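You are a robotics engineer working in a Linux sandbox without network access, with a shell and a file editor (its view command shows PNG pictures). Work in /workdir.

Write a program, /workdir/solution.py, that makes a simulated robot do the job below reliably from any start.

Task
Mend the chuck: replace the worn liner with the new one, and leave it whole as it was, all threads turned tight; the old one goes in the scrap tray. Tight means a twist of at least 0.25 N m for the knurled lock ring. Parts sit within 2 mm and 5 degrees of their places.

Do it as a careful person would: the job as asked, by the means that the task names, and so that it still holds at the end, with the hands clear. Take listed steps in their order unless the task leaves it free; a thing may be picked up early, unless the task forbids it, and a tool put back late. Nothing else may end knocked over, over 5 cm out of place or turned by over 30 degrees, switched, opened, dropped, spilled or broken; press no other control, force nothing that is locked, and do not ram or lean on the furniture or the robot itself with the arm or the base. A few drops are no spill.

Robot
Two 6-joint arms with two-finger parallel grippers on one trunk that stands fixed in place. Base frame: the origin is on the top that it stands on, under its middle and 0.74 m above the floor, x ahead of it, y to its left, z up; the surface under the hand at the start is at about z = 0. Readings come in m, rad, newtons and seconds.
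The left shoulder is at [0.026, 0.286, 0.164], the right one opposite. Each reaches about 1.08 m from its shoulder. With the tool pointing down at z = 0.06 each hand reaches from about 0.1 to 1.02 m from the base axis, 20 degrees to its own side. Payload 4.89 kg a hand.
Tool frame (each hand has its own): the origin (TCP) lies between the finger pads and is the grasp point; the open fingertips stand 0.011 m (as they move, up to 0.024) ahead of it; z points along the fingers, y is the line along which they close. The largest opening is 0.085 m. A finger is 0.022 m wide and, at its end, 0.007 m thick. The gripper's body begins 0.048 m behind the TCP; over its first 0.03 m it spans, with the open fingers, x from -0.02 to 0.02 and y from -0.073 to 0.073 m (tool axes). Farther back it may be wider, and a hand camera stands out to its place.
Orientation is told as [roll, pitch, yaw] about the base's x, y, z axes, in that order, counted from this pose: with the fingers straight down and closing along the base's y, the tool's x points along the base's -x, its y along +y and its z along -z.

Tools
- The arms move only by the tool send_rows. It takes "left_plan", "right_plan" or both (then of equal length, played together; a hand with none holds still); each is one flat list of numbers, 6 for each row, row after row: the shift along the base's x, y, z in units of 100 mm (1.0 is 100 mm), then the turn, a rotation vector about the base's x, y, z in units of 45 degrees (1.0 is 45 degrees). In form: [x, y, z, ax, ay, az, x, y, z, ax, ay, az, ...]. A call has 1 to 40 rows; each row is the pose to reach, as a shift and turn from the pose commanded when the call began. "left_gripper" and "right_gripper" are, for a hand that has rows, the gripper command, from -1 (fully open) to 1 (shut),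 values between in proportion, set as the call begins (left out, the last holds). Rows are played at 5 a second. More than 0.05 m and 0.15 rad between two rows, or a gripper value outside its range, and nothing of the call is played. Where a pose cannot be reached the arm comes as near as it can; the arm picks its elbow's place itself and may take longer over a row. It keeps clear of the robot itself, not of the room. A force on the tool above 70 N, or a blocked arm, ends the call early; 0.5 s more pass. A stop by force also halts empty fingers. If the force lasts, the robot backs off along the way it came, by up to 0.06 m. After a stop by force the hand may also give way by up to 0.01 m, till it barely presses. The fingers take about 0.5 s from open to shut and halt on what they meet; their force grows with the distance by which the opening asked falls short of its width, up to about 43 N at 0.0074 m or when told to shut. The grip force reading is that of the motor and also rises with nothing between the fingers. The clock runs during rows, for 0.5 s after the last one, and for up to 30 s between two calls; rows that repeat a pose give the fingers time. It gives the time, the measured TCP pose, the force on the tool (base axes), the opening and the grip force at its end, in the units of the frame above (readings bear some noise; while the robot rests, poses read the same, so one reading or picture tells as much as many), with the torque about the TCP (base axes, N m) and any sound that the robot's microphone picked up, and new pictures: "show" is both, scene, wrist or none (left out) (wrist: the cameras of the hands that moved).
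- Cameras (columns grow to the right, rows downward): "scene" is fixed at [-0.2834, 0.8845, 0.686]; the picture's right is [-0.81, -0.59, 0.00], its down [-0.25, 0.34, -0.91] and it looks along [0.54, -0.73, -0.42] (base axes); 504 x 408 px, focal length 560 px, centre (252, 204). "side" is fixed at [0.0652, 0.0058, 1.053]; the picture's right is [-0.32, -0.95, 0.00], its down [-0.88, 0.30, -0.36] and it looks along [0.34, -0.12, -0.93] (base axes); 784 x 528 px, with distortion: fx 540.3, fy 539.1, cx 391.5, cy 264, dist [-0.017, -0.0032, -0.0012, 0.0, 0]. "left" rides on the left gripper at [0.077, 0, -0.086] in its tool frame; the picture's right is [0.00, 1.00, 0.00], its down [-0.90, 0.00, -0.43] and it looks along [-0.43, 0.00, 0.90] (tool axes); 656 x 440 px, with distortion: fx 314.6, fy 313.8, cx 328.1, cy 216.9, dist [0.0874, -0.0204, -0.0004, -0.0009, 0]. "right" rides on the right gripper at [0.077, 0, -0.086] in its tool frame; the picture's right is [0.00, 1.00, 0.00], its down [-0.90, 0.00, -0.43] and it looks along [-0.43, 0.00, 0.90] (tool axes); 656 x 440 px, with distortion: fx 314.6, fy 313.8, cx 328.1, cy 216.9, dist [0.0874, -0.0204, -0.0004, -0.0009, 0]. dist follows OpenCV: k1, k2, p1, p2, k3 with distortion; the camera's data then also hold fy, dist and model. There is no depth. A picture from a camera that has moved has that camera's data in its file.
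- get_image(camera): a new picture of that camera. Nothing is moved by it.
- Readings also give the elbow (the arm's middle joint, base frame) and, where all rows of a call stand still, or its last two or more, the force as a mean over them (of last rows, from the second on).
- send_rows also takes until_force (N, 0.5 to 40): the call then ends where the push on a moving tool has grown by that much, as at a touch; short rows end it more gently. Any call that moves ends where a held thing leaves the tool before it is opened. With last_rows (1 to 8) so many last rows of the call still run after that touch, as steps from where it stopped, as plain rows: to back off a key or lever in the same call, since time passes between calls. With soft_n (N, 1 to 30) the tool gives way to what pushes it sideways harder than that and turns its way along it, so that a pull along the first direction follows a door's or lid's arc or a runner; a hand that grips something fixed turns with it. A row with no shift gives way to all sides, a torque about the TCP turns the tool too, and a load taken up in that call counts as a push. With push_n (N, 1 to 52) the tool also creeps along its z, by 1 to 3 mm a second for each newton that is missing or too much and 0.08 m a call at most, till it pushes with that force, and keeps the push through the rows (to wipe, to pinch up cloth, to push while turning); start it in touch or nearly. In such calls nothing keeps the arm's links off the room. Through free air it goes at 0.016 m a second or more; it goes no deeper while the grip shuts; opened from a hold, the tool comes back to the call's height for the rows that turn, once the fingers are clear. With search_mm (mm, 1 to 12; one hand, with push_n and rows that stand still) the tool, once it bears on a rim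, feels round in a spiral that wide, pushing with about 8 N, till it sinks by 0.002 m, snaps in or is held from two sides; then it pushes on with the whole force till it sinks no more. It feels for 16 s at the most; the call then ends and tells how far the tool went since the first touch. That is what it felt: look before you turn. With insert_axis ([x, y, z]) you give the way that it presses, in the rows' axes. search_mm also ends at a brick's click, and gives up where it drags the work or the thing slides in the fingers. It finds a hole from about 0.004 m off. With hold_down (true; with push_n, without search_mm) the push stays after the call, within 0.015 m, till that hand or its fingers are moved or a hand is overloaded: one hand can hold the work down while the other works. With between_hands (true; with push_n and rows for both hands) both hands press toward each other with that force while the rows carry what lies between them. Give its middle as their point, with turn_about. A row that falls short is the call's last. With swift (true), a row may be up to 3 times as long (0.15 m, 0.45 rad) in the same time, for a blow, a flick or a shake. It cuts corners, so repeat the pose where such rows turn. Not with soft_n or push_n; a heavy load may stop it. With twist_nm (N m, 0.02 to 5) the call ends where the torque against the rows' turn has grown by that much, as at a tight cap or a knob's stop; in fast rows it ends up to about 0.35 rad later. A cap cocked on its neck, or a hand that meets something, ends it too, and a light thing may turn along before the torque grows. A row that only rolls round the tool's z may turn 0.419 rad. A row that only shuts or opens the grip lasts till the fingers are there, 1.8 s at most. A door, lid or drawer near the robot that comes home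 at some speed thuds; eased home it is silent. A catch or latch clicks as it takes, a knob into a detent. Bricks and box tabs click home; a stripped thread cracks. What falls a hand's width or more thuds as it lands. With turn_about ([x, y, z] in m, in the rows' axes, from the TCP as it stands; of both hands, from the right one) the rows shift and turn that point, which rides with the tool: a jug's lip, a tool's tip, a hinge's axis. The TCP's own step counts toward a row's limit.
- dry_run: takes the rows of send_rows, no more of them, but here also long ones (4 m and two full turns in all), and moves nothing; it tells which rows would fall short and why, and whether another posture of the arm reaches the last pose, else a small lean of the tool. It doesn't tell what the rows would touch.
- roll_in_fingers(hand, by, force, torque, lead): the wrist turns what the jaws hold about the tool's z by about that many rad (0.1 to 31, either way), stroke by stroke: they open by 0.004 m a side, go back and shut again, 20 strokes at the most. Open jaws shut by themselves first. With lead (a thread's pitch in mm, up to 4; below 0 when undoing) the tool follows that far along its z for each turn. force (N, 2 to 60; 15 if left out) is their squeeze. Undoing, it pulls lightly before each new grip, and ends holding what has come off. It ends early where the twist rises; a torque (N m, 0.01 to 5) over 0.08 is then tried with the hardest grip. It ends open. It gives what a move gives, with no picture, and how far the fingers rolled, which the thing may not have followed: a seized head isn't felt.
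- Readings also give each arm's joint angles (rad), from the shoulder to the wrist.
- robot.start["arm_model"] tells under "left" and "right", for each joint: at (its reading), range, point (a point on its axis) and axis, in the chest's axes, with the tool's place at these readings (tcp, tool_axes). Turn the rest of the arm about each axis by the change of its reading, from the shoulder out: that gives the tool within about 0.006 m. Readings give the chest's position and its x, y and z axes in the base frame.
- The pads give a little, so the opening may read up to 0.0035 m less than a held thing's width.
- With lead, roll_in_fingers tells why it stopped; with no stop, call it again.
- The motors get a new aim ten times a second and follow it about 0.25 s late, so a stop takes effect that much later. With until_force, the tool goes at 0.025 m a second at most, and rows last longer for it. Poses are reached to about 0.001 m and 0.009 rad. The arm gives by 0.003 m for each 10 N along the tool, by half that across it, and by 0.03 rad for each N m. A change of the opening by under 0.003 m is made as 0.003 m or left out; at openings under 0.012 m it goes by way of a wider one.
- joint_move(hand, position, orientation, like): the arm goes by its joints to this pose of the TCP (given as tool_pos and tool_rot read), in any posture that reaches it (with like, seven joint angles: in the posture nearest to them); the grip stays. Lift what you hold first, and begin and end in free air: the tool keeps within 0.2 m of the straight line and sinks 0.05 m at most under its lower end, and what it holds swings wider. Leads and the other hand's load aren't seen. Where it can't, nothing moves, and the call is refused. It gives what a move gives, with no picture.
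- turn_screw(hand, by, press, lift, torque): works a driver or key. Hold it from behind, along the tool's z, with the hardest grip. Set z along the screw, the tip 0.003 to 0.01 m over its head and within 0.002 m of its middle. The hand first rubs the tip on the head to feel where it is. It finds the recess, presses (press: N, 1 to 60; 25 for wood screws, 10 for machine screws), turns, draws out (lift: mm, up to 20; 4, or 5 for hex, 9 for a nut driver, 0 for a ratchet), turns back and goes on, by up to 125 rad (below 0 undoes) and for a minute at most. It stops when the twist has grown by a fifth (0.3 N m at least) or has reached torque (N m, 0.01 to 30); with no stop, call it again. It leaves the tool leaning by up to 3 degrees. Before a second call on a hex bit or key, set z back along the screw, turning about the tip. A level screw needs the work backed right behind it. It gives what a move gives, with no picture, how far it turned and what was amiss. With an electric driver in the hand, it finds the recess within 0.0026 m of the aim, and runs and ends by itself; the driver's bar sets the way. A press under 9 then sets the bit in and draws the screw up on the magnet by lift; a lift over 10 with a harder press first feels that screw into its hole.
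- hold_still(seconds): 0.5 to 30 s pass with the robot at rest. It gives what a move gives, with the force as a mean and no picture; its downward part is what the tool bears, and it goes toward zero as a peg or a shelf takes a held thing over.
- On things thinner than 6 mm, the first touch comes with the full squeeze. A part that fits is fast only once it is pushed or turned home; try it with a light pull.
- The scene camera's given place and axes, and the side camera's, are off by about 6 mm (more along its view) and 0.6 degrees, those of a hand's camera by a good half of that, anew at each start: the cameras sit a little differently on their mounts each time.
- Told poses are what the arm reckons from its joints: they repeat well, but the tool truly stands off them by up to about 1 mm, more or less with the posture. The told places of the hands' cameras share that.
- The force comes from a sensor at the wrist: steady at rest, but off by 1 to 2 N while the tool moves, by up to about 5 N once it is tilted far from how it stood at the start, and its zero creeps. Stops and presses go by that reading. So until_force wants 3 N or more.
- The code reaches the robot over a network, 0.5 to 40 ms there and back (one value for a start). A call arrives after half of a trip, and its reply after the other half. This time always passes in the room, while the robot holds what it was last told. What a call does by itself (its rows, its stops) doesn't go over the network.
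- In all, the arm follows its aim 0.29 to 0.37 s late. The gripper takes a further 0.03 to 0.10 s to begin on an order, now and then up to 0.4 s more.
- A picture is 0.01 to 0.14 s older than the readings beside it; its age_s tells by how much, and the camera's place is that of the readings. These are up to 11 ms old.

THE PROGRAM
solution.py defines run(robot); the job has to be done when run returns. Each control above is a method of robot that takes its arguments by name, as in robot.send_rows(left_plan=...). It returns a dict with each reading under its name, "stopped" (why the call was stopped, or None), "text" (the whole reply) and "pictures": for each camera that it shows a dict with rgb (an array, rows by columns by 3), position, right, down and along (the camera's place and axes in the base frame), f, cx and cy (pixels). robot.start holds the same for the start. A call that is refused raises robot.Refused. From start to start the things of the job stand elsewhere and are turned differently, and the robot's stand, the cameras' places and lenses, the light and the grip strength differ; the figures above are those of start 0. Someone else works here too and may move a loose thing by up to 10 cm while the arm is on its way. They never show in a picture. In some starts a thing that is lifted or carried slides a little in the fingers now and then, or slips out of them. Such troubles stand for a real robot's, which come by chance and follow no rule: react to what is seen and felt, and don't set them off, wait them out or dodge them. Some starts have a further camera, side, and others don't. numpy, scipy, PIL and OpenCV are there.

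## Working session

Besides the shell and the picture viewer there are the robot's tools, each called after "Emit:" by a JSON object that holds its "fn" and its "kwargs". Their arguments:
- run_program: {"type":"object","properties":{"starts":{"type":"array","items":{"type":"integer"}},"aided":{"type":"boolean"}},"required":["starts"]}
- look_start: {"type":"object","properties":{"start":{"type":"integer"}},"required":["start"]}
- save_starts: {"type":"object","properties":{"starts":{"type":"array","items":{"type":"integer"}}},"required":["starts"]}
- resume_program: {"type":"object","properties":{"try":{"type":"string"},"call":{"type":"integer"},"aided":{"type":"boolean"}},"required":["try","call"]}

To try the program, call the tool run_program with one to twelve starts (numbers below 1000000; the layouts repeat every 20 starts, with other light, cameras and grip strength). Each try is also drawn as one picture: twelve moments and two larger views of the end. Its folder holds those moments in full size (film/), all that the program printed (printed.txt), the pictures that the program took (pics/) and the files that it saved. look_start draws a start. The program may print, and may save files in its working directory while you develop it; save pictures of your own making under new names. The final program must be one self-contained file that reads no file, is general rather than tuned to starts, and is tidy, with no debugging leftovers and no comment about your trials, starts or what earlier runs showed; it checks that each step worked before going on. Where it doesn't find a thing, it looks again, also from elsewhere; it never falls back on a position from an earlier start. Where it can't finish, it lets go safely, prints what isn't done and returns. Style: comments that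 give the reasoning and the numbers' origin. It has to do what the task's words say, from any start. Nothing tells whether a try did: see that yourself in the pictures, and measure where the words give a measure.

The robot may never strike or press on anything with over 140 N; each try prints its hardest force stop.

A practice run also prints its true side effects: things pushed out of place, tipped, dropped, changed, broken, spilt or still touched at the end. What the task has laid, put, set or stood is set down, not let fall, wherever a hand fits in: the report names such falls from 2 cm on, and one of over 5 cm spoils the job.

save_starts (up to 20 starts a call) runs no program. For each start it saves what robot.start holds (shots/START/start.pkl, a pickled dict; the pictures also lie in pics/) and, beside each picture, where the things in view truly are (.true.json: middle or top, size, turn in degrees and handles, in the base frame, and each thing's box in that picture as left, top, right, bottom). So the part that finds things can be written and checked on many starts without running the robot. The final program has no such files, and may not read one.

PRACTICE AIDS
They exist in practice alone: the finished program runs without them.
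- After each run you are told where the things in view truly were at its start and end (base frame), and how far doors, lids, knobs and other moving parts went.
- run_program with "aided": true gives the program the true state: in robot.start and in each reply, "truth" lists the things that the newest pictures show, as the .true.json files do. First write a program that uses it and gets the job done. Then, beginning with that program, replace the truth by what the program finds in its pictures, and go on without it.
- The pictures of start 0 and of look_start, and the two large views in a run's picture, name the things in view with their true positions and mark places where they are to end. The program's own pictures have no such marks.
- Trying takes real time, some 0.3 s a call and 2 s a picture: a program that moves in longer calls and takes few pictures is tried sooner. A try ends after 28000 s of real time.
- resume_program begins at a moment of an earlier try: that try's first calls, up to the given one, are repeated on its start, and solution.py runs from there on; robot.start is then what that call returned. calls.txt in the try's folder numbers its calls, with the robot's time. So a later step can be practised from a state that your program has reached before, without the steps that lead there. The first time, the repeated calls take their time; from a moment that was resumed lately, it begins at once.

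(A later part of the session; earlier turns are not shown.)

Emit:
{"fn": "run_program", "kwargs": {"starts": [13,16,15,2,18,19], "aided": true}}

```text
start 13: the program ran to its end; ended at 111 s after 33 calls; force stops 0; side effects: none; picture: runs/059_start13/film.png
truly, at the start (base frame, m): new liner middle [0.048, 0.179, 0.012], turned -163.0 degrees; brass collar middle [0.31, 0.1, 0.079], turned -90.0 degrees; knurled lock ring middle [0.31, 0.1, 0.075], turned -90.0 degrees; worn liner middle [0.31, 0.1, 0.07], turned -90.0 degrees; scrap tray top [0.181, -0.054, 0.004], turned -76.0 degrees; leaflet middle [0.624, 0.043, 0.133], turned -97.0 degrees; scrap tray middle [0.181, -0.054, 0.018], turned -76.0 degrees
truly, at the end (base frame, m): new liner middle [0.048, 0.179, 0.012], turned -163.0 degrees; brass collar middle [0.31, 0.1, 0.078], turned -91.0 degrees; knurled lock ring middle [0.31, 0.1, 0.075], turned 88.0 degrees; worn liner middle [0.31, 0.1, 0.07], turned -91.0 degrees; scrap tray top [0.181, -0.054, 0.004], turned -76.0 degrees; scrap tray middle [0.181, -0.054, 0.018], turned -76.0 degrees; leaflet middle [0.624, 0.043, 0.133], turned -97.0 degrees; lotion bottle middle [0.59, -0.5, 0.072], turned -82.0 degrees; lotion bottle middle [0.62, -0.37, 0.072], turned -110.0 degrees; lotion bottle middle [0.66, -0.445, 0.072], turned -96.0 degrees
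209 grip 26 | back 21 fwd 88 -0.78! left 0.4 z0.0789 stopped in row 38 (left hand): the torque grew by the amount asked; the commanded pose is 
  0.75: 3.997 88 None None
  1.00: 0.524 88 the twist at the wrist rose to the torque asked for None

start 16: the program ran to its end; ended at 111 s after 39 calls; force stops 0; side effects: none; picture: runs/059_start16/film.png
truly, at the start (base frame, m): new liner middle [0.491, 0.022, 0.012], turned 40.0 degrees; brass collar middle [0.36, 0.1, 0.079], turned -90.0 degrees; knurled lock ring middle [0.36, 0.1, 0.075], turned -90.0 degrees; worn liner middle [0.36, 0.1, 0.07], turned -90.0 degrees; scrap tray top [0.441, -0.145, 0.004], turned -57.0 degrees; scrap tray middle [0.441, -0.145, 0.018], turned -57.0 degrees; leaflet middle [0.68, 0.015, 0.133], turned -103.0 degrees; lotion bottle middle [0.67, -0.37, 0.072], turned -110.0 degrees; lotion bottle middle [0.71, -0.445, 0.072], turned -96.0 degrees
truly, at the end (base frame, m): new liner middle [0.491, 0.022, 0.012], turned 40.0 degrees; brass collar middle [0.36, 0.1, 0.078], turned -90.0 degrees; knurled lock ring middle [0.36, 0.1, 0.074], turned 80.0 degrees; worn liner middle [0.36, 0.1, 0.069], turned -90.0 degrees; scrap tray top [0.441, -0.145, 0.004], turned -57.0 degrees; scrap tray middle [0.441, -0.145, 0.018], turned -57.0 degrees; leaflet middle [0.68, 0.015, 0.133], turned -103.0 degrees; lotion bottle middle [0.64, -0.5, 0.072], turned -82.0 degrees; lotion bottle middle [0.67, -0.37, 0.072], turned -110.0 degrees
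213 grip 32 | back 25 fwd 85 -0.58! left 0.2 z0.0815 stopped in row 39 (left hand): the torque grew by the amount asked; the commanded pose is 
  0.75: 0.14 81 the twist at the wrist rose to the torque asked for None
  1.00: 3.997 80 None None

start 15: the program ran to its end; ended at 117 s after 36 calls; force stops 0; side effects: none; picture: runs/059_start15/film.png
truly, at the start (base frame, m): new liner middle [0.23, 0.191, 0.012], turned -163.0 degrees; brass collar middle [0.36, 0.05, 0.079], turned -90.0 degrees; knurled lock ring middle [0.36, 0.05, 0.075], turned -90.0 degrees; worn liner middle [0.36, 0.05, 0.07], turned -90.0 degrees; scrap tray top [0.271, -0.094, 0.004], turned -114.0 degrees; leaflet middle [0.598, 0.119, 0.133], turned -95.0 degrees; scrap tray middle [0.271, -0.094, 0.018], turned -114.0 degrees; lotion bottle middle [0.67, -0.42, 0.072], turned -110.0 degrees
truly, at the end (base frame, m): new liner middle [0.23, 0.191, 0.012], turned -163.0 degrees; brass collar middle [0.36, 0.049, 0.078], turned -91.0 degrees; knurled lock ring middle [0.36, 0.05, 0.074], turned 79.0 degrees; worn liner middle [0.36, 0.05, 0.069], turned -90.0 degrees; scrap tray top [0.271, -0.094, 0.004], turned -114.0 degrees; scrap tray middle [0.271, -0.094, 0.018], turned -114.0 degrees; leaflet middle [0.598, 0.119, 0.133], turned -95.0 degrees; lotion bottle middle [0.64, -0.55, 0.072], turned -82.0 degrees; lotion bottle middle [0.67, -0.42, 0.072], turned -110.0 degrees
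212 grip 35 | back 25 fwd 87 -0.17! left 0.3 z0.0814 stopped in row 39 (left hand): the torque grew by the amount asked; the commanded pose is 
  0.75: 0.314 79 the twist at the wrist rose to the torque asked for None
  1.00: 0.995 79 the twist at the wrist rose to the torque asked for None

start 2: the program ran to its end; ended at 125 s after 33 calls; force stops 0; side effects: none; picture: runs/059_start2/film.png
truly, at the start (base frame, m): new liner middle [0.242, 0.117, 0.012], turned -34.0 degrees; brass collar middle [0.31, -0.05, 0.079], turned -90.0 degrees; knurled lock ring middle [0.31, -0.05, 0.075], turned -90.0 degrees; worn liner middle [0.31, -0.05, 0.07], turned -90.0 degrees; scrap tray top [0.294, -0.226, 0.004], turned -61.0 degrees; lotion bottle middle [0.62, -0.52, 0.072], turned -110.0 degrees; leaflet middle [0.593, -0.104, 0.133], turned -105.0 degrees; lotion bottle middle [0.66, -0.595, 0.072], turned -96.0 degrees; lotion bottle middle [0.59, -0.65, 0.072], turned -82.0 degrees; scrap tray middle [0.294, -0.226, 0.018], turned -61.0 degrees
truly, at the end (base frame, m): new liner middle [0.242, 0.117, 0.012], turned -34.0 degrees; brass collar middle [0.31, -0.05, 0.078], turned -91.0 degrees; knurled lock ring middle [0.31, -0.05, 0.075], turned 89.0 degrees; worn liner middle [0.31, -0.05, 0.07], turned -90.0 degrees; scrap tray top [0.294, -0.226, 0.004], turned -61.0 degrees; scrap tray middle [0.294, -0.226, 0.018], turned -61.0 degrees; leaflet middle [0.593, -0.104, 0.133], turned -105.0 degrees; lotion bottle middle [0.62, -0.52, 0.072], turned -110.0 degrees; lotion bottle middle [0.59, -0.65, 0.072], turned -82.0 degrees; lotion bottle middle [0.66, -0.595, 0.072], turned -96.0 degrees
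209 grip 19 | back 15 fwd 90 -0.62! left 0.1 z0.0779 stopped in row 39 (left hand): the torque grew by the amount asked; the commanded pose is 
  0.75: 3.997 90 None None
  1.00: 3.997 89 None None

start 18: the program ran to its end; ended at 115 s after 37 calls; force stops 0; side effects: none; picture: runs/059_start18/film.png
truly, at the start (base frame, m): new liner middle [0.345, -0.093, 0.012], turned 160.0 degrees; brass collar middle [0.31, 0.05, 0.079], turned -90.0 degrees; knurled lock ring middle [0.31, 0.05, 0.075], turned -90.0 degrees; worn liner middle [0.31, 0.05, 0.07], turned -90.0 degrees; scrap tray top [0.194, -0.13, 0.004], turned -98.0 degrees; leaflet middle [0.587, 0.054, 0.133], turned -80.0 degrees; lotion bottle middle [0.62, -0.42, 0.072], turned -110.0 degrees; lotion bottle middle [0.66, -0.495, 0.072], turned -96.0 degrees
truly, at the end (base frame, m): new liner middle [0.345, -0.093, 0.012], turned 160.0 degrees; brass collar middle [0.31, 0.05, 0.078], turned -91.0 degrees; knurled lock ring middle [0.31, 0.05, 0.075], turned 83.0 degrees; worn liner middle [0.31, 0.05, 0.07], turned -91.0 degrees; scrap tray top [0.194, -0.13, 0.004], turned -98.0 degrees; scrap tray middle [0.194, -0.13, 0.018], turned -98.0 degrees; leaflet middle [0.587, 0.054, 0.133], turned -80.0 degrees; lotion bottle middle [0.59, -0.55, 0.072], turned -82.0 degrees; lotion bottle middle [0.62, -0.42, 0.072], turned -110.0 degrees; lotion bottle middle [0.66, -0.495, 0.072], turned -96.0 degrees
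215 grip 33 | back 25 fwd 98 -0.18! left 0.3 z0.0804 stopped in row 39 (left hand): the torque grew by the amount asked; the commanded pose is 
  0.75: 0.314 83 the twist at the wrist rose to the torque asked for None
  1.00: 3.997 83 None None

start 19: the program ran to its end; ended at 119 s after 37 calls; force stops 0; side effects: none; picture: runs/059_start19/film.png
truly, at the start (base frame, m): new liner middle [0.011, 0.151, 0.012], turned -178.0 degrees; brass collar middle [0.21, 0.0, 0.079], turned -90.0 degrees; knurled lock ring middle [0.21, 0.0, 0.075], turned -90.0 degrees; worn liner middle [0.21, 0.0, 0.07], turned -90.0 degrees; scrap tray top [0.177, -0.216, 0.004], turned -101.0 degrees; leaflet middle [0.405, -0.026, 0.133], turned -84.0 degrees; lotion bottle middle [0.52, -0.47, 0.072], turned -110.0 degrees; lotion bottle middle [0.56, -0.545, 0.072], turned -96.0 degrees; lotion bottle middle [0.49, -0.6, 0.072], turned -82.0 degrees
truly, at the end (base frame, m): new liner middle [0.011, 0.151, 0.012], turned -178.0 degrees; brass collar middle [0.21, 0.0, 0.078], turned -91.0 degrees; knurled lock ring middle [0.21, 0.0, 0.074], turned 84.0 degrees; worn liner middle [0.21, 0.0, 0.07], turned -91.0 degrees; scrap tray top [0.177, -0.216, 0.004], turned -101.0 degrees; leaflet middle [0.405, -0.026, 0.133], turned -84.0 degrees; scrap tray middle [0.177, -0.216, 0.018], turned -101.0 degrees; lotion bottle middle [0.52, -0.47, 0.072], turned -110.0 degrees; lotion bottle middle [0.49, -0.6, 0.072], turned -82.0 degrees; lotion bottle middle [0.56, -0.545, 0.072], turned -96.0 degrees
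209 grip 28 | back 21 fwd 90 -0.55! left 0.2 z0.0789 stopped in row 39 (left hand): the torque grew by the amount asked; the commanded pose is 
  0.75: 0.122 84 the twist at the wrist rose to the torque asked for None
  1.00: 0.489 84 the twist at the wrist rose to the torque asked for None
```

```bash
cd /workdir; ls; wc -l src/*; cat mk.sh; cat src/d_job.py
```

```text
__pycache__
an.py
cal.pkl
cal2.pkl
crop.py
cstat.py
e1.py
e2.py
e3.py
e4.py
e5.py
e6.py
ev.py
f1.py
f2.py
f3.py
f4.py
f5.py
f6.py
f7.py
fit_collar.png
fit_new.png
fit_ring.png
fit_worn.png
g.png
g0.png
g1.png
g1.py
g2.png
g2.py
grid.py
lg.sh
lib0.py
lib1.py
m_left.png
m_right.png
m_scene.png
m_side.png
mk.sh
mkx.sh
mont.py
o1.txt
o2.txt
pgrid.py
pics
runs
shots
sol.py
solution.py
src
start0
summ.py
t1.py
t2.py
tk.py
v0.py
  280 src/a_see.py
   78 src/b_room.py
  214 src/c_plan.py
  553 src/d_job.py
    9 src/x1.py
   18 src/x2.py
   32 src/xlib.py
   83 src/z_dbg.py
 1267 total
#!/bin/bash
cd /workdir; cat src/a_see.py src/b_room.py src/c_plan.py src/d_job.py > sol.py
if [ "$1" = final ]; then cp sol.py solution.py; else cat sol.py src/z_dbg.py $1 > solution.py; fi
python -m py_compile solution.py


# ---------------------------------------------------------------- the job

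YAWS = np.arange(-7, 8) * 0.4
LEAN_MIN, LEAN_MAX = -0.45, 1.1
LEANS = (0.0, 0.3, -0.3, 0.45, -0.45)
LOOK_DISTANCE = 0.11
APPROACH = 0.045
HOVER = 0.03
TOUCH = 4
SURVEY = (((0.30, 0.25, 0.40), 0.3), ((0.40, 0.0, 0.40), 0.3), ((0.22, 0.1, 0.38), 0.44))
FARTHER = (((0.30, -0.05, 0.40), 0.0), ((0.58, -0.05, 0.40), 0.3), ((0.55, 0.25, 0.40), 0.3),
           ((0.42, 0.45, 0.40), 0.44))
ORIENTATIONS = [turn(UP * way) @ turn([0, tilt, 0])
                for tilt, ways in ((0, 1), (np.pi, 1), (0.6, 4), (np.pi / 2, 8))
                for way in np.arange(ways) * 2 * np.pi / ways]
NUDGES = np.array([[0, 0, 0], [0, 0, 0], [1, 0, 0], [-1, 0, 0], [0, 1, 0], [0, -1, 0]]) * 0.001
ATTEMPTS = 10
TWIST = 0.5
PITCH = 2.0
SWING = 2.7
FIRM, SLIPPING = 0.049, 0.052
RUNS = 20
ASIDE, IN_TRAY, ON_CHUCK = "aside", "in the scrap tray", "on the chuck"


def wide_for(part):
    return 2 * part.radius + 0.016


def lowest_tcp(floor, opening, pitch):
    """The TCP's height at which a corner of the fingertips, 0.022 m wide, touches the floor."""
    return floor + fingertips(opening) * np.cos(pitch) + 0.011 * abs(np.sin(pitch))


def lean_of(axis, pose):
    """The angle about the closing line from the hand's back direction to a part's axis."""
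    ahead, _, back = axis @ hand_axes(pose)
    return np.arctan2(ahead, back)


def righting_pitch(lean):
    """The hand's pitch that stands a part, held at that lean, most nearly upright."""
    pitches = np.arange(LEAN_MIN, LEAN_MAX + 0.005, 0.01)
    return pitches[np.cos(pitches + lean).argmax()]


class Job:
    def __init__(self, robot):
        self.robot, self.hands, self.room = robot, Hands(robot), Room()
        self.chucks = {}     # the chuck's place as each arm reckons it
        self.held = None     # the part in the fingers,
        self.hold = None     # its middle in the hand's axes,
        self.lean = 0.0      # and its lean against the hand
        self.fallen = set()  # parts that slipped out and have not been set down since

    # ---- getting about

    def route(self, goal):
        """Up, across and down, just high enough to clear everything on the way."""
        start, end = self.hands.pose, goal.copy()
        start[2] = end[2] = max(start[2], end[2])
        columns, load, margin = self.room.columns(self.held), None, 0.015
        if self.held:
            load, margin = (*self.hold, 0.02), 0.025
        count = 2 + int(np.linalg.norm((end - start)[:2]) / 0.02 + abs(end - start)[3:].max() / 0.3)
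        balls = [self.hands.balls(pose, self.hands.opening, load) for pose in np.linspace(start, end, count)]
        lift = max(0, *(max(lift_needed(b, columns, margin), 0.05 - (b[:, 2] - b[:, 3]).min()) for b in balls))
        return [raised(start, lift), raised(end, lift), goal]

    def travel(self, goal):
        return self.hands.move(*self.route(goal))

    def go_over_chuck(self):
        return self.travel(aimed(self.room.chuck, 0.19))

    def go_home(self):
        if self.room.chuck is not None and self.hands.pose[2] < 0.3:
            self.go_over_chuck()
        self.travel(aimed((0.38, 0.5 * SIDES[self.hands.side], 0.38), 0))

    def change_hands(self):
        self.go_home()
        self.hands.side = "left" if self.hands.side == "right" else "right"
        self.room.chuck = self.chucks.get(self.hands.side, self.room.chuck)

    def choose(self, options, opening, part=None, at_chuck=False, way_in=lambda pose: pose):
        """The cheapest of the (cost, pose) options that is clear of all things and in reach, or None."""
        columns, clear = self.room.columns(part, at_chuck), []
        for cost, pose in options:
            balls = np.vstack([self.hands.balls(p, opening) for p in (pose, way_in(pose))])
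            if lift_needed(balls, columns, 0.002) <= 0:
                clear.append((cost + 0.5 * (lift_needed(balls, columns, 0.012) > 0), pose))
        for _, pose in sorted(clear, key=lambda option: option[0]):
            if self.hands.reaches(self.route(way_in(pose)) + [pose]):
                return pose
        return None

    def go_above(self, point):
        """Bring a hand, for choice the one on that side, to where it sees the point well."""
        if not self.room.on_chuck(point) and point[1] * SIDES[self.hands.side] < -0.1:
            self.change_hands()
        options = [(0.2 * abs(yaw) + 3 * abs(lean), aimed(point, LOOK_DISTANCE, lean, yaw))
                   for yaw in YAWS[1::2] for lean in LEANS[:3]]
        for _ in SIDES:
            if np.linalg.norm((self.hands.pose[:3] - point)[:2]) > 0.12:
                self.go_over_chuck()
            pose = self.choose(options, self.hands.opening)
            if pose is not None and self.travel(pose):
                return True
            self.change_hands()
        return False

    def overviews(self, views):
        """Pictures from high above the bench, by the hand at work."""
        for (x, y, z), lean in views:
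            if self.room.chuck is not None and self.hands.pose[2] < 0.3:
                self.go_over_chuck()
            self.travel(aimed((x, y * SIDES[self.hands.side], z), 0, lean))
            yield self.hands.shot()

    def search(self):
        """Ever more overviews, in the end also from the other hand."""
        for _ in SIDES:
            yield from self.overviews(SURVEY + FARTHER)
            self.change_hands()

    # ---- finding things

    def survey(self):
        """Find the leaflet, the chuck and the free bench, and calibrate both cameras at the lock ring."""
        hands, room = self.hands, self.room
        for hands.side in SIDES:
            hands.move(raised(hands.pose, max(0, 0.38 - hands.pose[2])))
            self.go_home()
        shots = []
        for first in (True, False):
            own = list(self.overviews(SURVEY))
            if first and not self.sight_chuck(own):
                own += self.overviews(FARTHER)
                if not self.sight_chuck(own):
                    raise Unfinished("I cannot find the chuck")
            self.calibrate()
            for shot in own:
                shot.remount(hands.mounts[hands.side])
                room.bare |= shot.shows("mat", BENCH)
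            shots += own
            if first:
                self.change_hands()
        room.leaflet = fit_leaflet(shots)
        for shot in shots:
            self.notice_tray(shot)
        liner = self.sight(shots, NEW, NEW.half)
        if liner:
            room.parts[NEW] = liner
        for part in (COLLAR, WORN):
            room.parts[part] = Pose(room.seat(part), np.eye(3))

    def sight(self, shots, part, height):
        """The best match for the part standing upright at that height, or None."""
        poses = [fit([shot], part, [Pose(place, np.eye(3))], (0.01, 0.01, 0.002), (0.01, 0.01))
                 for shot in shots for place in spot(shot, part, height, self.room.lookalikes(part))]
        return max((pose for pose in poses if pose.match > 0.5), key=lambda pose: pose.match, default=None)

    def sight_chuck(self, shots):
        self.room.leaflet = fit_leaflet(shots)
        ring = self.sight(shots, RING, RING_TIGHT)
        if ring:
            self.room.chuck, self.room.parts[RING] = ring.centre * [1, 1, 0], ring
        return ring is not None

    def calibrate(self):
        """Look at the ring from several sides, and then, knowing where it is, from between the fingers."""
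        hands, room = self.hands, self.room
        for _ in range(3):
            shots = []
            for views in (((0.22, 0.0), (0.12, 1.2), (0.12, -2.4)), ((0.085, 0.0),)):
                for height, yaw in views:
                    self.travel(aimed(room.chuck, height, 0, yaw * SIDES[hands.side]))
                    shots.append(hands.shot())
                mount, ring, share = calibrate(shots, room.chuck + UP * RING_TIGHT)
                if share < 0.5:
                    break
                room.chuck, room.parts[RING] = ring * [1, 1, 0], Pose(ring, np.eye(3))
            else:
                hands.mounts[hands.side], self.chucks[hands.side] = mount, room.chuck
                return
        raise Unfinished("the pictures of the lock ring do not agree with each other")

    def notice_tray(self, shot):
        tray = fit_tray(shot, self.room.tray, self.room.lookalikes())
        seen = tray is not None and tray.match > 0.6
        if seen:
            self.room.tray = tray
        return seen

    def notice(self, shot, but=None):
        """Keep up with the loose things in view, which someone else may have moved."""
        self.notice_tray(shot)
        for part, pose in self.room.parts.items():
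            if part is not but and not self.room.on_chuck(pose.centre):
                seen = self.sight([shot], part, pose.centre[2])
                if seen and np.linalg.norm(seen.centre - pose.centre) < 0.15:
                    self.room.parts[part] = seen

    def locate_tray(self):
        def there():
            return self.go_above(self.room.tray.centre + UP * 0.05) and self.notice_tray(self.hands.shot())

        if not (self.room.tray and there()) and not any(self.notice_tray(s) and there() for s in self.search()):
            raise Unfinished("I cannot find the scrap tray")

    def inspect(self, part, guess):
        """The part's pose, from two pictures taken above the guess, or None if it is not there."""
        hands, room, doubts = self.hands, self.room, 0
        for side in (1, -1, 1, -1):
            if doubts == 2 or not self.go_above(guess):
                break
            shots = [hands.shot()]
            self.notice(shots[0], part)
            sideways = np.concatenate([0.07 * hand_axes(hands.pose)[:, 1], np.zeros(3)])
            other = self.choose([(-side * way, hands.pose + way * sideways) for way in (1, -1)], hands.opening)
            self.travel(raised(hands.pose, 0.07) if other is None else other)
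            shots.append(hands.shot())
            lines = []
            for shot in shots:
                places = spot(shot, part, guess[2], room.lookalikes(part))
                if places:
                    nearest = min(places, key=lambda place: np.linalg.norm(place - guess))
                    lines.append((shot.position, unit(nearest - shot.position)))
            centre = meeting_point(lines) if len(lines) == 2 else nearest if lines else guess.copy()
            centre[2] = np.clip(centre[2], part.half, 0.11)
            if np.linalg.norm(centre - guess) > 0.03:
                guess = centre
                continue
            guesses = [Pose(guess, np.eye(3))] + [Pose(centre, axes) for axes in ORIENTATIONS]
            pose = fit(shots, part, guesses, [0.008] * 3, (0.3, 0.3), room.rim(part))
            if pose.match > 0.4:
                if part.soft and pose.axis[2] < 0:   # a liner is alike at both ends
                    pose.axes = pose.axes * [1, -1, -1]
                room.parts[part] = pose
                return pose
            doubts += 1 if lines else 2 - doubts
        return None

    def locate(self, part):
        """The part's pose: where it was last seen or, failing that, wherever a search turns it up."""
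        last = self.room.parts.pop(part, None)
        pose = self.inspect(part, last.centre) if last else None
        tried, shots = [], self.search()
        while pose is None:
            shot = next(shots, None)
            if shot is None:
                raise Unfinished(f"I cannot find the {part.name}")
            for place in spot(shot, part, part.half, self.room.lookalikes(part)):
                if pose is None and all(np.linalg.norm(place - other) > 0.02 for other in tried):
                    tried.append(place)
                    pose = self.inspect(part, place)
        return pose

    def still_there(self, part, pose):
        seen = fit([self.hands.shot()], part, [pose], [0.003] * 3, (0.02, 0.02), self.room.rim(part))
        return seen.match > 0.35 and np.linalg.norm(seen.centre - pose.centre) < 0.004

    # ---- taking a part

    def grasps(self, part, pose):
        """Ways to take the part across its diameter, with their costs."""
        yaws, depth = YAWS, part.depth
        if 0.12 < pose.tilt < np.pi - 0.12:
            way = np.arctan2(pose.axis[1], pose.axis[0])
            yaws = [yaw for yaw in way + np.pi * np.arange(-2, 3) if abs(yaw) < 4]
        if pose.tilt > 0.5:
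            depth = min(depth, 0.012)
        floor = pose.centre[2] - standing(part, pose.tilt)
        if self.room.on_chuck(pose.centre) and part is not RING:
            floor = max(floor, BODY_TOP)
        for yaw in yaws:
            for pitch in LEANS:
                grasp = aimed(pose.centre, depth, pitch, yaw)
                grasp[2] = max(grasp[2], lowest_tcp(floor + 0.002, 2 * part.radius, pitch))
                lean = lean_of(pose.axis, grasp)
                askew = np.arccos(np.cos(righting_pitch(lean) + lean))
                yield 0.2 * abs(yaw) + 2 * abs(lean) + abs(pitch) + 3 * askew, grasp

    def pick(self, part, pose):
        hands = self.hands
        hands.grip(wide_for(part))
        grasp = self.choose(self.grasps(part, pose), wide_for(part), part, self.room.on_chuck(pose.centre),
                            lambda p: backed(p, APPROACH))
        if grasp is None:
            self.change_hands()
            return
        if not (self.travel(backed(grasp, APPROACH)) and self.still_there(part, pose)):
            return
        if hands.move(grasp, until_force=TOUCH + 1) and self.still_there(part, pose):
            hands.grip(part.squeeze)
            if self.lift(part, pose):
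                return
        hands.grip(wide_for(part))
        hands.move(backed(hands.pose, APPROACH))

    def lift(self, part, pose):
        """Raise the part just gripped, without pulling hard. True if it came along."""
        hands = self.hands
        if not hands.holding:
            return False
        start = hands.pose
        self.held, self.lean = part, lean_of(pose.axis, start)
        self.hold = (pose.centre - start[:3]) @ hand_axes(start) * [1, 0, 1]
        del self.room.parts[part]
        for _ in range(3):
            free = hands.move(raised(start, HOVER), until_force=10)
            if not self.check_hold() or free:
                return self.held is not None
        self.held, self.room.parts[part] = None, pose
        return False

    def check_hold(self):
        """Measure how the part sits in the fingers. If it has left them, note where to look for it."""
        hands, part = self.hands, self.held
        tcp, axes = hands.pose[:3], hand_axes(hands.pose)
        centre = tcp + axes @ self.hold
        if not hands.holding:
            centre[2] = part.seat if self.room.on_chuck(centre) else part.half
            self.held, self.room.parts[part] = None, Pose(centre, np.eye(3))
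            self.fallen.add(part)
            hands.grip(wide_for(part))
            hands.move(raised(hands.pose, HOVER))
            return False
        squash = [1, min(1, hands.opening / 0.04) if part.soft else 1, 1]
        guesses = [Pose(centre - UP * slide, axes @ turn([0, self.lean + tip, 0]) * squash)
                   for slide, tip in ((0, 0), (0.008, 0), (0.016, 0), (-0.008, 0), (0.004, 0.4), (0.004, -0.4))]
        shot = hands.shot()
        pose = fit([shot], part, guesses, (0.005, 0.001, 0.008), (0.02, 0.15), self.room.rim(part))
        if pose.match > 0.35:
            self.hold, self.lean = (pose.centre - tcp) @ axes, lean_of(pose.axis, hands.pose)
        self.notice(shot)
        return True

    # ---- setting it down

    def resting(self, foot, pitch, yaw):
        """The tool pose at which the held part stands on that point, or a fingertip touches first."""
        part = self.held
        pose = aimed(foot + UP * standing(part, pitch + self.lean), 0, pitch, yaw)
        pose[:3] -= hand_axes(pose) @ self.hold
        floor = BODY_TOP if self.room.on_chuck(foot) and part is not RING else foot[2]
        pose[2] = max(pose[2], lowest_tcp(floor, self.hands.opening, pitch))
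        return pose

    def lay(self, aim):
        """Carry the held part to the point that aim() gives, feel it down there and let go. True if done."""
        hands, part, foot = self.hands, self.held, aim()
        at_chuck, lean = self.room.on_chuck(foot), self.lean
        best = 0.0 if abs(lean) < 0.05 else righting_pitch(lean)
        pitches = [best] if at_chuck else [best + d for d in LEANS[:3] if LEAN_MIN <= best + d < LEAN_MAX + 0.01]
        options = [(0.2 * abs(yaw) + 3 * abs(pitch - best), self.resting(foot, pitch, yaw))
                   for yaw in YAWS for pitch in pitches]
        pose = self.choose(options, wide_for(part), part, at_chuck, lambda p: raised(p, HOVER))
        if pose is None:
            return False

        def as_planned():
            return self.check_hold() and abs(self.lean - lean) < 0.12 and np.linalg.norm(aim() - foot) < 0.006

        arrived = hands.move(*self.route(raised(pose, HOVER))[:2], step=0.025)
        if not (as_planned() and arrived):
            return False
        hands.move(raised(self.resting(foot, *pose[4:]), HOVER), until_force=TOUCH)
        for nudge in NUDGES if at_chuck else NUDGES[:1]:
            if not as_planned():
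                return False
            pose = self.resting(foot + nudge, *pose[4:])
            hands.settle(raised(pose, HOVER))
            hands.move(raised(pose, -0.005), until_force=TOUCH)
            if not (hands.holding and abs(hands.pose[2] - pose[2]) < 0.003):
                if not self.check_hold():
                    return False
                pose = self.resting(foot + nudge, *pose[4:])
            if abs(hands.pose[2] - pose[2]) < 0.004:
                self.release()
                return True
            hands.move(raised(pose, HOVER), step=0.01)
        return False

    def release(self):
        hands, pose = self.hands, self.hands.pose
        self.room.parts[self.held] = Pose(pose[:3] + hand_axes(pose) @ self.hold, np.eye(3))
        hands.grip(wide_for(self.held))
        self.fallen.discard(self.held)
        self.held = None
        hands.move(backed(pose, APPROACH), step=0.015)

    def deliver(self, goal):
        """Set the held part down at its goal or, if it is not held well enough for that, on the bench."""
        room, part = self.room, self.held
        for _ in range(3):
            if self.held and goal == ON_CHUCK and abs(self.lean) < 0.15:
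                self.lay(lambda: room.seat(part) - UP * part.half)
            elif self.held and goal == IN_TRAY:
                self.lay(lambda: room.tray.centre + UP * TRAY_FLOOR)
        for place in room.free_spots(part) if self.held else []:
            for _ in range(2):
                if self.held:
                    self.lay(lambda: place)
        if self.held:
            raise Unfinished(f"I find no place to set the {part.name} down")

    def lies_right(self, part, pose, goal):
        room = self.room
        above = pose.centre[2] - standing(part, pose.tilt)
        if goal == IN_TRAY:
            return room.in_tray(pose.centre) and above < TRAY_FLOOR + 0.01
        if goal == ASIDE:
            return pose.tilt < 0.1 and above < 0.004
        off = pose.centre + (pose.axis - UP) * part.half - room.seat(part)
        return pose.tilt < 0.15 and np.linalg.norm(off[:2]) < 0.0025 and -0.011 < off[2] < 0.0025

    def bring(self, part, goal):
        """Take the part to its goal, until a look shows that it lies there as it should."""
        for attempt in range(ATTEMPTS):
            pose = self.locate(part)
            fell_there = part in self.fallen and goal != ASIDE and attempt < ATTEMPTS // 2
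            if self.lies_right(part, pose, goal) and not fell_there:
                return
            if part is RING and self.room.on_chuck(pose.centre) and pose.centre[2] < RING.seat + 0.002:
                self.unscrew(pose)
            else:
                self.pick(part, pose)
            if self.held:
                self.deliver(goal)
        raise Unfinished(f"I cannot get the {part.name} to lie {goal}")

    # ---- the thread

    def straddle(self, ring):
        """Set the open jaws round the ring, on the chuck's axis."""
        hands, pose = self.hands, aimed(self.room.chuck, ring.centre[2] + RING.depth)
        hands.grip(wide_for(RING))
        return self.travel(raised(pose, APPROACH)) and hands.move(pose, until_force=TOUCH + 1)

    def roll(self, way, torque):
        """Some strokes of turning the ring, 1 to do it up and -1 to undo it. Gives why they ended."""
        hands = self.hands
        hands.settle(aimed(self.room.chuck, hands.pose[2], 0, hands.pose[5]))
        hands.reply = self.robot.roll_in_fingers(hand=hands.side, by=way * 26, force=40, torque=torque,
                                                 lead=way * PITCH)
        return hands.reply["stopped"] or ""

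    def unscrew(self, ring):
        """Take the ring off the chuck, undoing as much of the thread as it is on."""
        hands = self.hands
        if self.straddle(ring):
            if ring.centre[2] > RING.seat - 0.002:
                hands.grip(RING.squeeze)
            for _ in range(5):
                if hands.holding:
                    if self.lift(RING, Pose(self.room.chuck + UP * (hands.pose[2] - RING.depth), np.eye(3))):
                        return
                    if not hands.holding:
                        break
                self.roll(-1, 2 * TWIST)
        hands.grip(wide_for(RING))
        hands.move(raised(hands.pose, APPROACH))

    def tighten(self):
        """Screw the ring down. True once it has taken the twist and is seen to sit as low as it did before."""
        hands = self.hands
        for _ in range(3):
            stopped = self.straddle(self.room.parts[RING]) and any("twist" in self.roll(1, TWIST) for _ in range(4))
            hands.grip(wide_for(RING))
            hands.move(raised(hands.pose, APPROACH))
            ring = self.locate(RING)
            if not self.lies_right(RING, ring, ON_CHUCK):
                break
            if stopped and ring.centre[2] < RING_TIGHT + 0.0015:
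                return True
        return False

    def regrip(self, wound, opening):
        """Grip the mounted ring anew, with the wrist wound so far from the middle of its range."""
        hands = self.hands
        hands.grip(wide_for(RING))
        hands.settle(aimed(self.room.chuck, RING_TIGHT + RING.depth, 0, hands.unwound + wound))
        hands.grip(opening)

    def bed_in(self):
        """Back the ring off and run it down again, until it also resists being undone."""
        hands = self.hands
        if not self.straddle(self.room.parts[RING]):
            return
        for _ in range(RUNS):
            self.regrip(-SWING, FIRM)
            if hands.spin([0.05, 0.1, 0.15, 0.15, 0.15]) < -TWIST:
                break
            hands.spin(np.linspace(0, 3, 9)[1:])
            self.regrip(SWING, SLIPPING)
            hands.spin(np.linspace(0, -2 * SWING, 15)[1:])

    def stack_is_whole(self):
        """Whether the collar's top and the new liner's inner wall show through the ring's bore."""
        self.go_over_chuck()
        shot, chuck = self.hands.shot(), self.room.chuck
        return (shot.shows(COLLAR.colour, chuck + CIRCLE * 0.017 + UP * (COLLAR.seat + COLLAR.half)).mean() > 0.15
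                and shot.shows(NEW.colour, chuck + CIRCLE * 0.014 + UP * NEW.seat).mean() > 0.15)

    # ---- all of it

    def take_apart(self):
        self.bring(RING, ASIDE)
        self.bring(COLLAR, ASIDE)

    def scrap(self):
        self.locate_tray()
        self.bring(WORN, IN_TRAY)

    def put_together(self):
        for attempt in range(3):
            if attempt:
                self.take_apart()
            for part in (NEW, COLLAR, RING):
                self.bring(part, ON_CHUCK)
            if self.stack_is_whole() and self.tighten():
                return
        raise Unfinished("the parts do not go together")

    def make_fast(self):
        self.bed_in()
        if not self.tighten():
            raise Unfinished("the lock ring does not take the twist")

    def finish(self):
        if self.held:
            self.hands.move(raised(self.hands.pose, -self.hands.pose[2]), until_force=TOUCH)
            self.release()
        self.go_home()


def run(robot):
    job = Job(robot)
    steps = [("find the chuck", job.survey), ("take it apart", job.take_apart), ("scrap the worn liner", job.scrap),
             ("put it together with the new liner", job.put_together), ("tighten the lock ring", job.make_fast),
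             ("see that the worn liner is still in the scrap tray", job.scrap)]
    try:
        while steps:
            steps[0][1]()
            del steps[0]
        print("Done: the new liner is in, the lock ring is tight and the worn liner lies in the scrap tray.")
    except (Unfinished, robot.Refused) as reason:
        print(f"Stopped: {reason}. Not done: {'; '.join(name for name, _ in steps)}.")
    job.finish()
```

```bash
cd /workdir; cat src/c_plan.py
```

```text
# ---------------------------------------------------------------- room to move

CELL = 0.005
BENCH = np.stack(np.meshgrid(np.arange(-0.1, 0.75, CELL), np.arange(-0.55, 0.55, CELL), [0.0]), -1)[:, :, 0]
BODY_TOP = 0.071     # the chuck's body, on which the parts are stacked
BODY_BORE = 0.021


def disc(centre, radius, top):
    return np.array([[centre[0], centre[1], top]] + [
        [centre[0] + r * x, centre[1] + r * y, top] for r in (radius / 2, radius) for x, y, _ in CIRCLE[::2]])


class Room:
    """What stands where. Obstacles are upright columns, each given by its top point."""

    def __init__(self):
        self.bare = np.zeros(BENCH.shape[:2], bool)
        self.leaflet = np.zeros((0, 3))
        self.chuck = None
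        self.tray = None
        self.parts = {}

    def on_chuck(self, point):
        return self.chuck is not None and np.linalg.norm((point - self.chuck)[:2]) < 0.03

    def seat(self, part):
        return self.chuck + UP * part.seat

    def in_tray(self, point):
        return self.tray is not None and np.all(abs((point - self.tray.centre) @ self.tray.axes)[:2] < TRAY[:2] / 2)

    def rim(self, part):
        """The mouth of the chuck's bore, into which a liner sinks out of sight."""
        return self.chuck + CIRCLE * BODY_BORE + UP * BODY_TOP if part.soft else None

    def lookalikes(self, part=None):
        """The leaflet has pictures of all parts, and the tray has the collar's colour."""
        return [self.leaflet] + ([tray_corners(self.tray)] if part is COLLAR and self.tray else [])

    def columns(self, handled=None, at_chuck=False):
        """All obstacles but the part being handled, and but the chuck if the work is done on it."""
        found = [self.leaflet]
        if self.chuck is not None and not at_chuck:
            plate = BENCH[~self.bare & (np.linalg.norm(BENCH - self.chuck, axis=-1) < 0.078)]
            found += [plate + UP * 0.012, disc(self.chuck, 0.047, 0.045), disc(self.chuck, 0.027, BODY_TOP)]
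        if self.tray is not None:
            corners = np.array([[1, 1, 0], [-1, 1, 0], [-1, -1, 0], [1, -1, 0], [1, 1, 0]]) * (TRAY / 2 - 0.002)
            walls = np.vstack([np.linspace(a, b, 24) for a, b in zip(corners, corners[1:])])
            found.append(self.tray.centre + walls @ self.tray.axes.T + UP * TRAY[2])
        for part, pose in self.parts.items():
            if part is not handled and not (at_chuck and self.on_chuck(pose.centre)):
                found.append(disc(pose.centre, part.radius, pose.centre[2] + standing(part, pose.tilt)))
        return np.vstack(found)

    def free_spots(self, handled):
        """Places on the bench to lay a part aside: with room all round, and then near the chuck."""
        free = self.bare.copy()
        cells = np.round((self.columns(handled)[:, 1::-1] - BENCH[0, 0, 1::-1]) / CELL).astype(int)
        free[tuple(cells[np.all((cells >= 0) & (cells < free.shape), 1)].T)] = False
        room = distance_transform_edt(np.pad(free, 1))[1:-1, 1:-1] * CELL
        worth = np.where(room > 0.05, 10 * np.minimum(room, 0.09) - np.linalg.norm(BENCH - self.chuck, axis=-1), -np.inf)
        spots = []
        while len(spots) < 6 and worth.max() > -np.inf:
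            spots.append(BENCH.reshape(-1, 3)[worth.argmax()])
            worth[np.linalg.norm(BENCH - spots[-1], axis=-1) < 0.07] = -np.inf
        return spots


def standing(part, tilt):
    """How high the part's middle is over its lowest point."""
    return part.half * abs(np.cos(tilt)) + part.radius * abs(np.sin(tilt))


def lift_needed(balls, columns, margin):
    """How far balls (x, y, z, radius) must be raised to clear the columns; not above zero if they do."""
    reach = balls[:, 3:] + margin
    within = reach ** 2 - ((balls[:, None, :2] - columns[:, :2]) ** 2).sum(-1)
    lift = np.where(within > 0, columns[:, 2] + np.sqrt(abs(within)) - balls[:, 2:3], -1)
    over_bench = np.where(balls[:, 3] > 0.02, reach[:, 0] - balls[:, 2], -1)   # only fingers may go near it
    return max(lift.max(initial=-1), over_bench.max())


# ---------------------------------------------------------------- the hands
# A tool pose is [x, y, z, roll, pitch, yaw], its yaw not wrapped, so that it tells how the wrist is wound.

SIDES = {"left": 1, "right": -1}
FULL_OPENING = 0.085


def hand_axes(pose):
    """Ahead, sideways (the closing line) and back along the fingers; the unit matrix for an upright hand."""
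    return Rotation.from_euler("xyz", pose[3:]).as_matrix()


def aimed(point, distance, pitch=0.0, yaw=0.0):
    """The tool pose whose fingers point at a point from that distance."""
    pose = np.array([*point, 0.0, pitch, yaw])
    pose[:3] += distance * hand_axes(pose)[:, 2]
    return pose


def backed(pose, distance):
    return aimed(pose[:3], distance, *pose[4:])


def raised(pose, height):
    return pose + [0, 0, height, 0, 0, 0]


def fingertips(opening):
    """How far the fingertips stand ahead of the TCP; they swing forward as they close."""
    return np.interp(opening, (0.030, 0.049, 0.058, FULL_OPENING), (0.024, 0.0215, 0.020, 0.011))


class Hands:
    """The robot's calls, for the one hand that is at work."""

    def __init__(self, robot):
        self.robot, self.reply, self.side = robot, robot.start, "left"
        self.mounts = {side: np.zeros(6) for side in SIDES}

    def read(self, name):
        return np.array(self.reply[f"{self.side}_{name}"], float)

    @property
    def pose(self):
        pose = np.concatenate([self.read("tool_pos"), self.read("tool_rot")])
        wound = self.unwound + self.read("joint angles")[6] * SIDES[self.side]
        pose[5] += 2 * np.pi * round((wound - pose[5]) / (2 * np.pi))
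        return pose

    @property
    def unwound(self):
        """The upright hand's yaw with its last joint at zero, the middle of its range."""
        return -self.read("joint angles")[0] * SIDES[self.side]

    @property
    def opening(self):
        return float(self.read("gripper_width"))

    @property
    def holding(self):
        return self.read("grasp_force") > 2 and self.opening > 0.02

    def shot(self):
        return Shot(self.robot.get_image(camera=self.side)["pictures"][self.side], self.mounts[self.side])

    def plan(self, poses):
        """Rows, as send_rows takes them, that lead from the present pose through the given ones."""
        start = self.pose
        rows = [[*(pose - start)[:3] / 0.1,
                 *Rotation.from_matrix(hand_axes(pose) @ hand_axes(start).T).as_rotvec() / (np.pi / 4)]
                for pose in poses]
        return {f"{self.side}_plan": np.ravel(rows).tolist()}

    def steps(self, path, shift, angle):
        poses = [self.pose]
        for goal in path:
            change = goal - poses[-1]
            count = int(np.ceil(max(np.linalg.norm(change[:3]) / shift, np.linalg.norm(change[3:]) / angle, 1)))
            poses += list(np.linspace(poses[-1], goal, count + 1)[1:])
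        return poses[1:]

    def reaches(self, path):
        return "fall short" not in self.robot.dry_run(**self.plan(self.steps(path, 0.3, 1.0)))["text"]

    def move(self, *path, step=0.04, **limits):
        """Go through the poses in straight lines. True if the hand got to the last one."""
        poses = self.steps(path, step, 0.13) + [path[-1]]
        for first in range(0, len(poses), 40):
            self.reply = self.robot.send_rows(**self.plan(poses[first:first + 40]), **limits)
            if self.reply["stopped"]:
                return False
            if np.linalg.norm((self.pose - poses[first:first + 40][-1])[:3]) > 0.004:
                return False
        return np.linalg.norm((self.pose - path[-1])[3:]) < 0.05

    def settle(self, pose):
        """One move lands within a millimetre; repeating it gets closer."""
        for _ in range(3):
            if not self.move(pose, step=0.02) or np.linalg.norm((self.pose - pose)[:3]) < 0.0004:
                break

    def grip(self, opening):
        self.reply = self.robot.send_rows(**self.plan([self.pose] * 3),
                                          **{f"{self.side}_gripper": 1 - 2 * opening / FULL_OPENING})

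    def spin(self, angles):
        """Turn the hand about the upright through these angles. Gives the twist on it at the end."""
        rows = [[0, 0, 0, 0, 0, angle / (np.pi / 4)] for angle in angles]
        self.reply = self.robot.send_rows(**{f"{self.side}_plan": np.ravel(rows).tolist()})
        return self.read("torque")[2]

    def balls(self, pose, opening, load=None):
        """The hand, its wrist and its load at a pose, as balls (x, y, z, radius)."""
        pad, tip = opening / 2, fingertips(opening)
        finger = [(x, pad + 0.0035, 0.004 - tip, 0.004) for x in (-0.008, 0, 0.008)]
        finger += [(0, pad + 0.012, 0.036 - tip, 0.013), (0, pad + 0.016, 0.04, 0.016), (0, 0.052, 0.066, 0.021)]
        body = [(0, 0, 0.09, 0.042), (0, 0, 0.14, 0.045), (0, 0, 0.19, 0.045), (0, 0, 0.242, 0.06),
                (-0.083, 0, 0.102, 0.03)]
        balls = np.array(finger + [(x, -y, z, r) for x, y, z, r in finger] + body + ([load] if load else []))
        axes = hand_axes(pose)
        balls[:, :3] = pose[:3] + balls[:, :3] @ axes.T
        # The wrist's middle is 0.242 m behind the TCP and 0.134 m beside the plane in which the arm bends;
        # a link of 0.1 m, square to the tool, leads from it to the end of the forearm.
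        wrist = pose[:3] + 0.242 * axes[:, 2]
        out = (wrist - self.robot.start["arm_model"][self.side]["point"][0])[:2]
        heading = np.arctan2(out[1], out[0]) + SIDES[self.side] * np.arcsin(min(1, 0.134 / np.linalg.norm(out)))
        normal = turn(UP * heading)[:, 1]
        joint = wrist + 0.1 * unit(np.cross(axes[:, 2], normal))
        return np.vstack([balls, [*joint, 0.06], [*(joint + 0.127 * SIDES[self.side] * normal), 0.06]])
```

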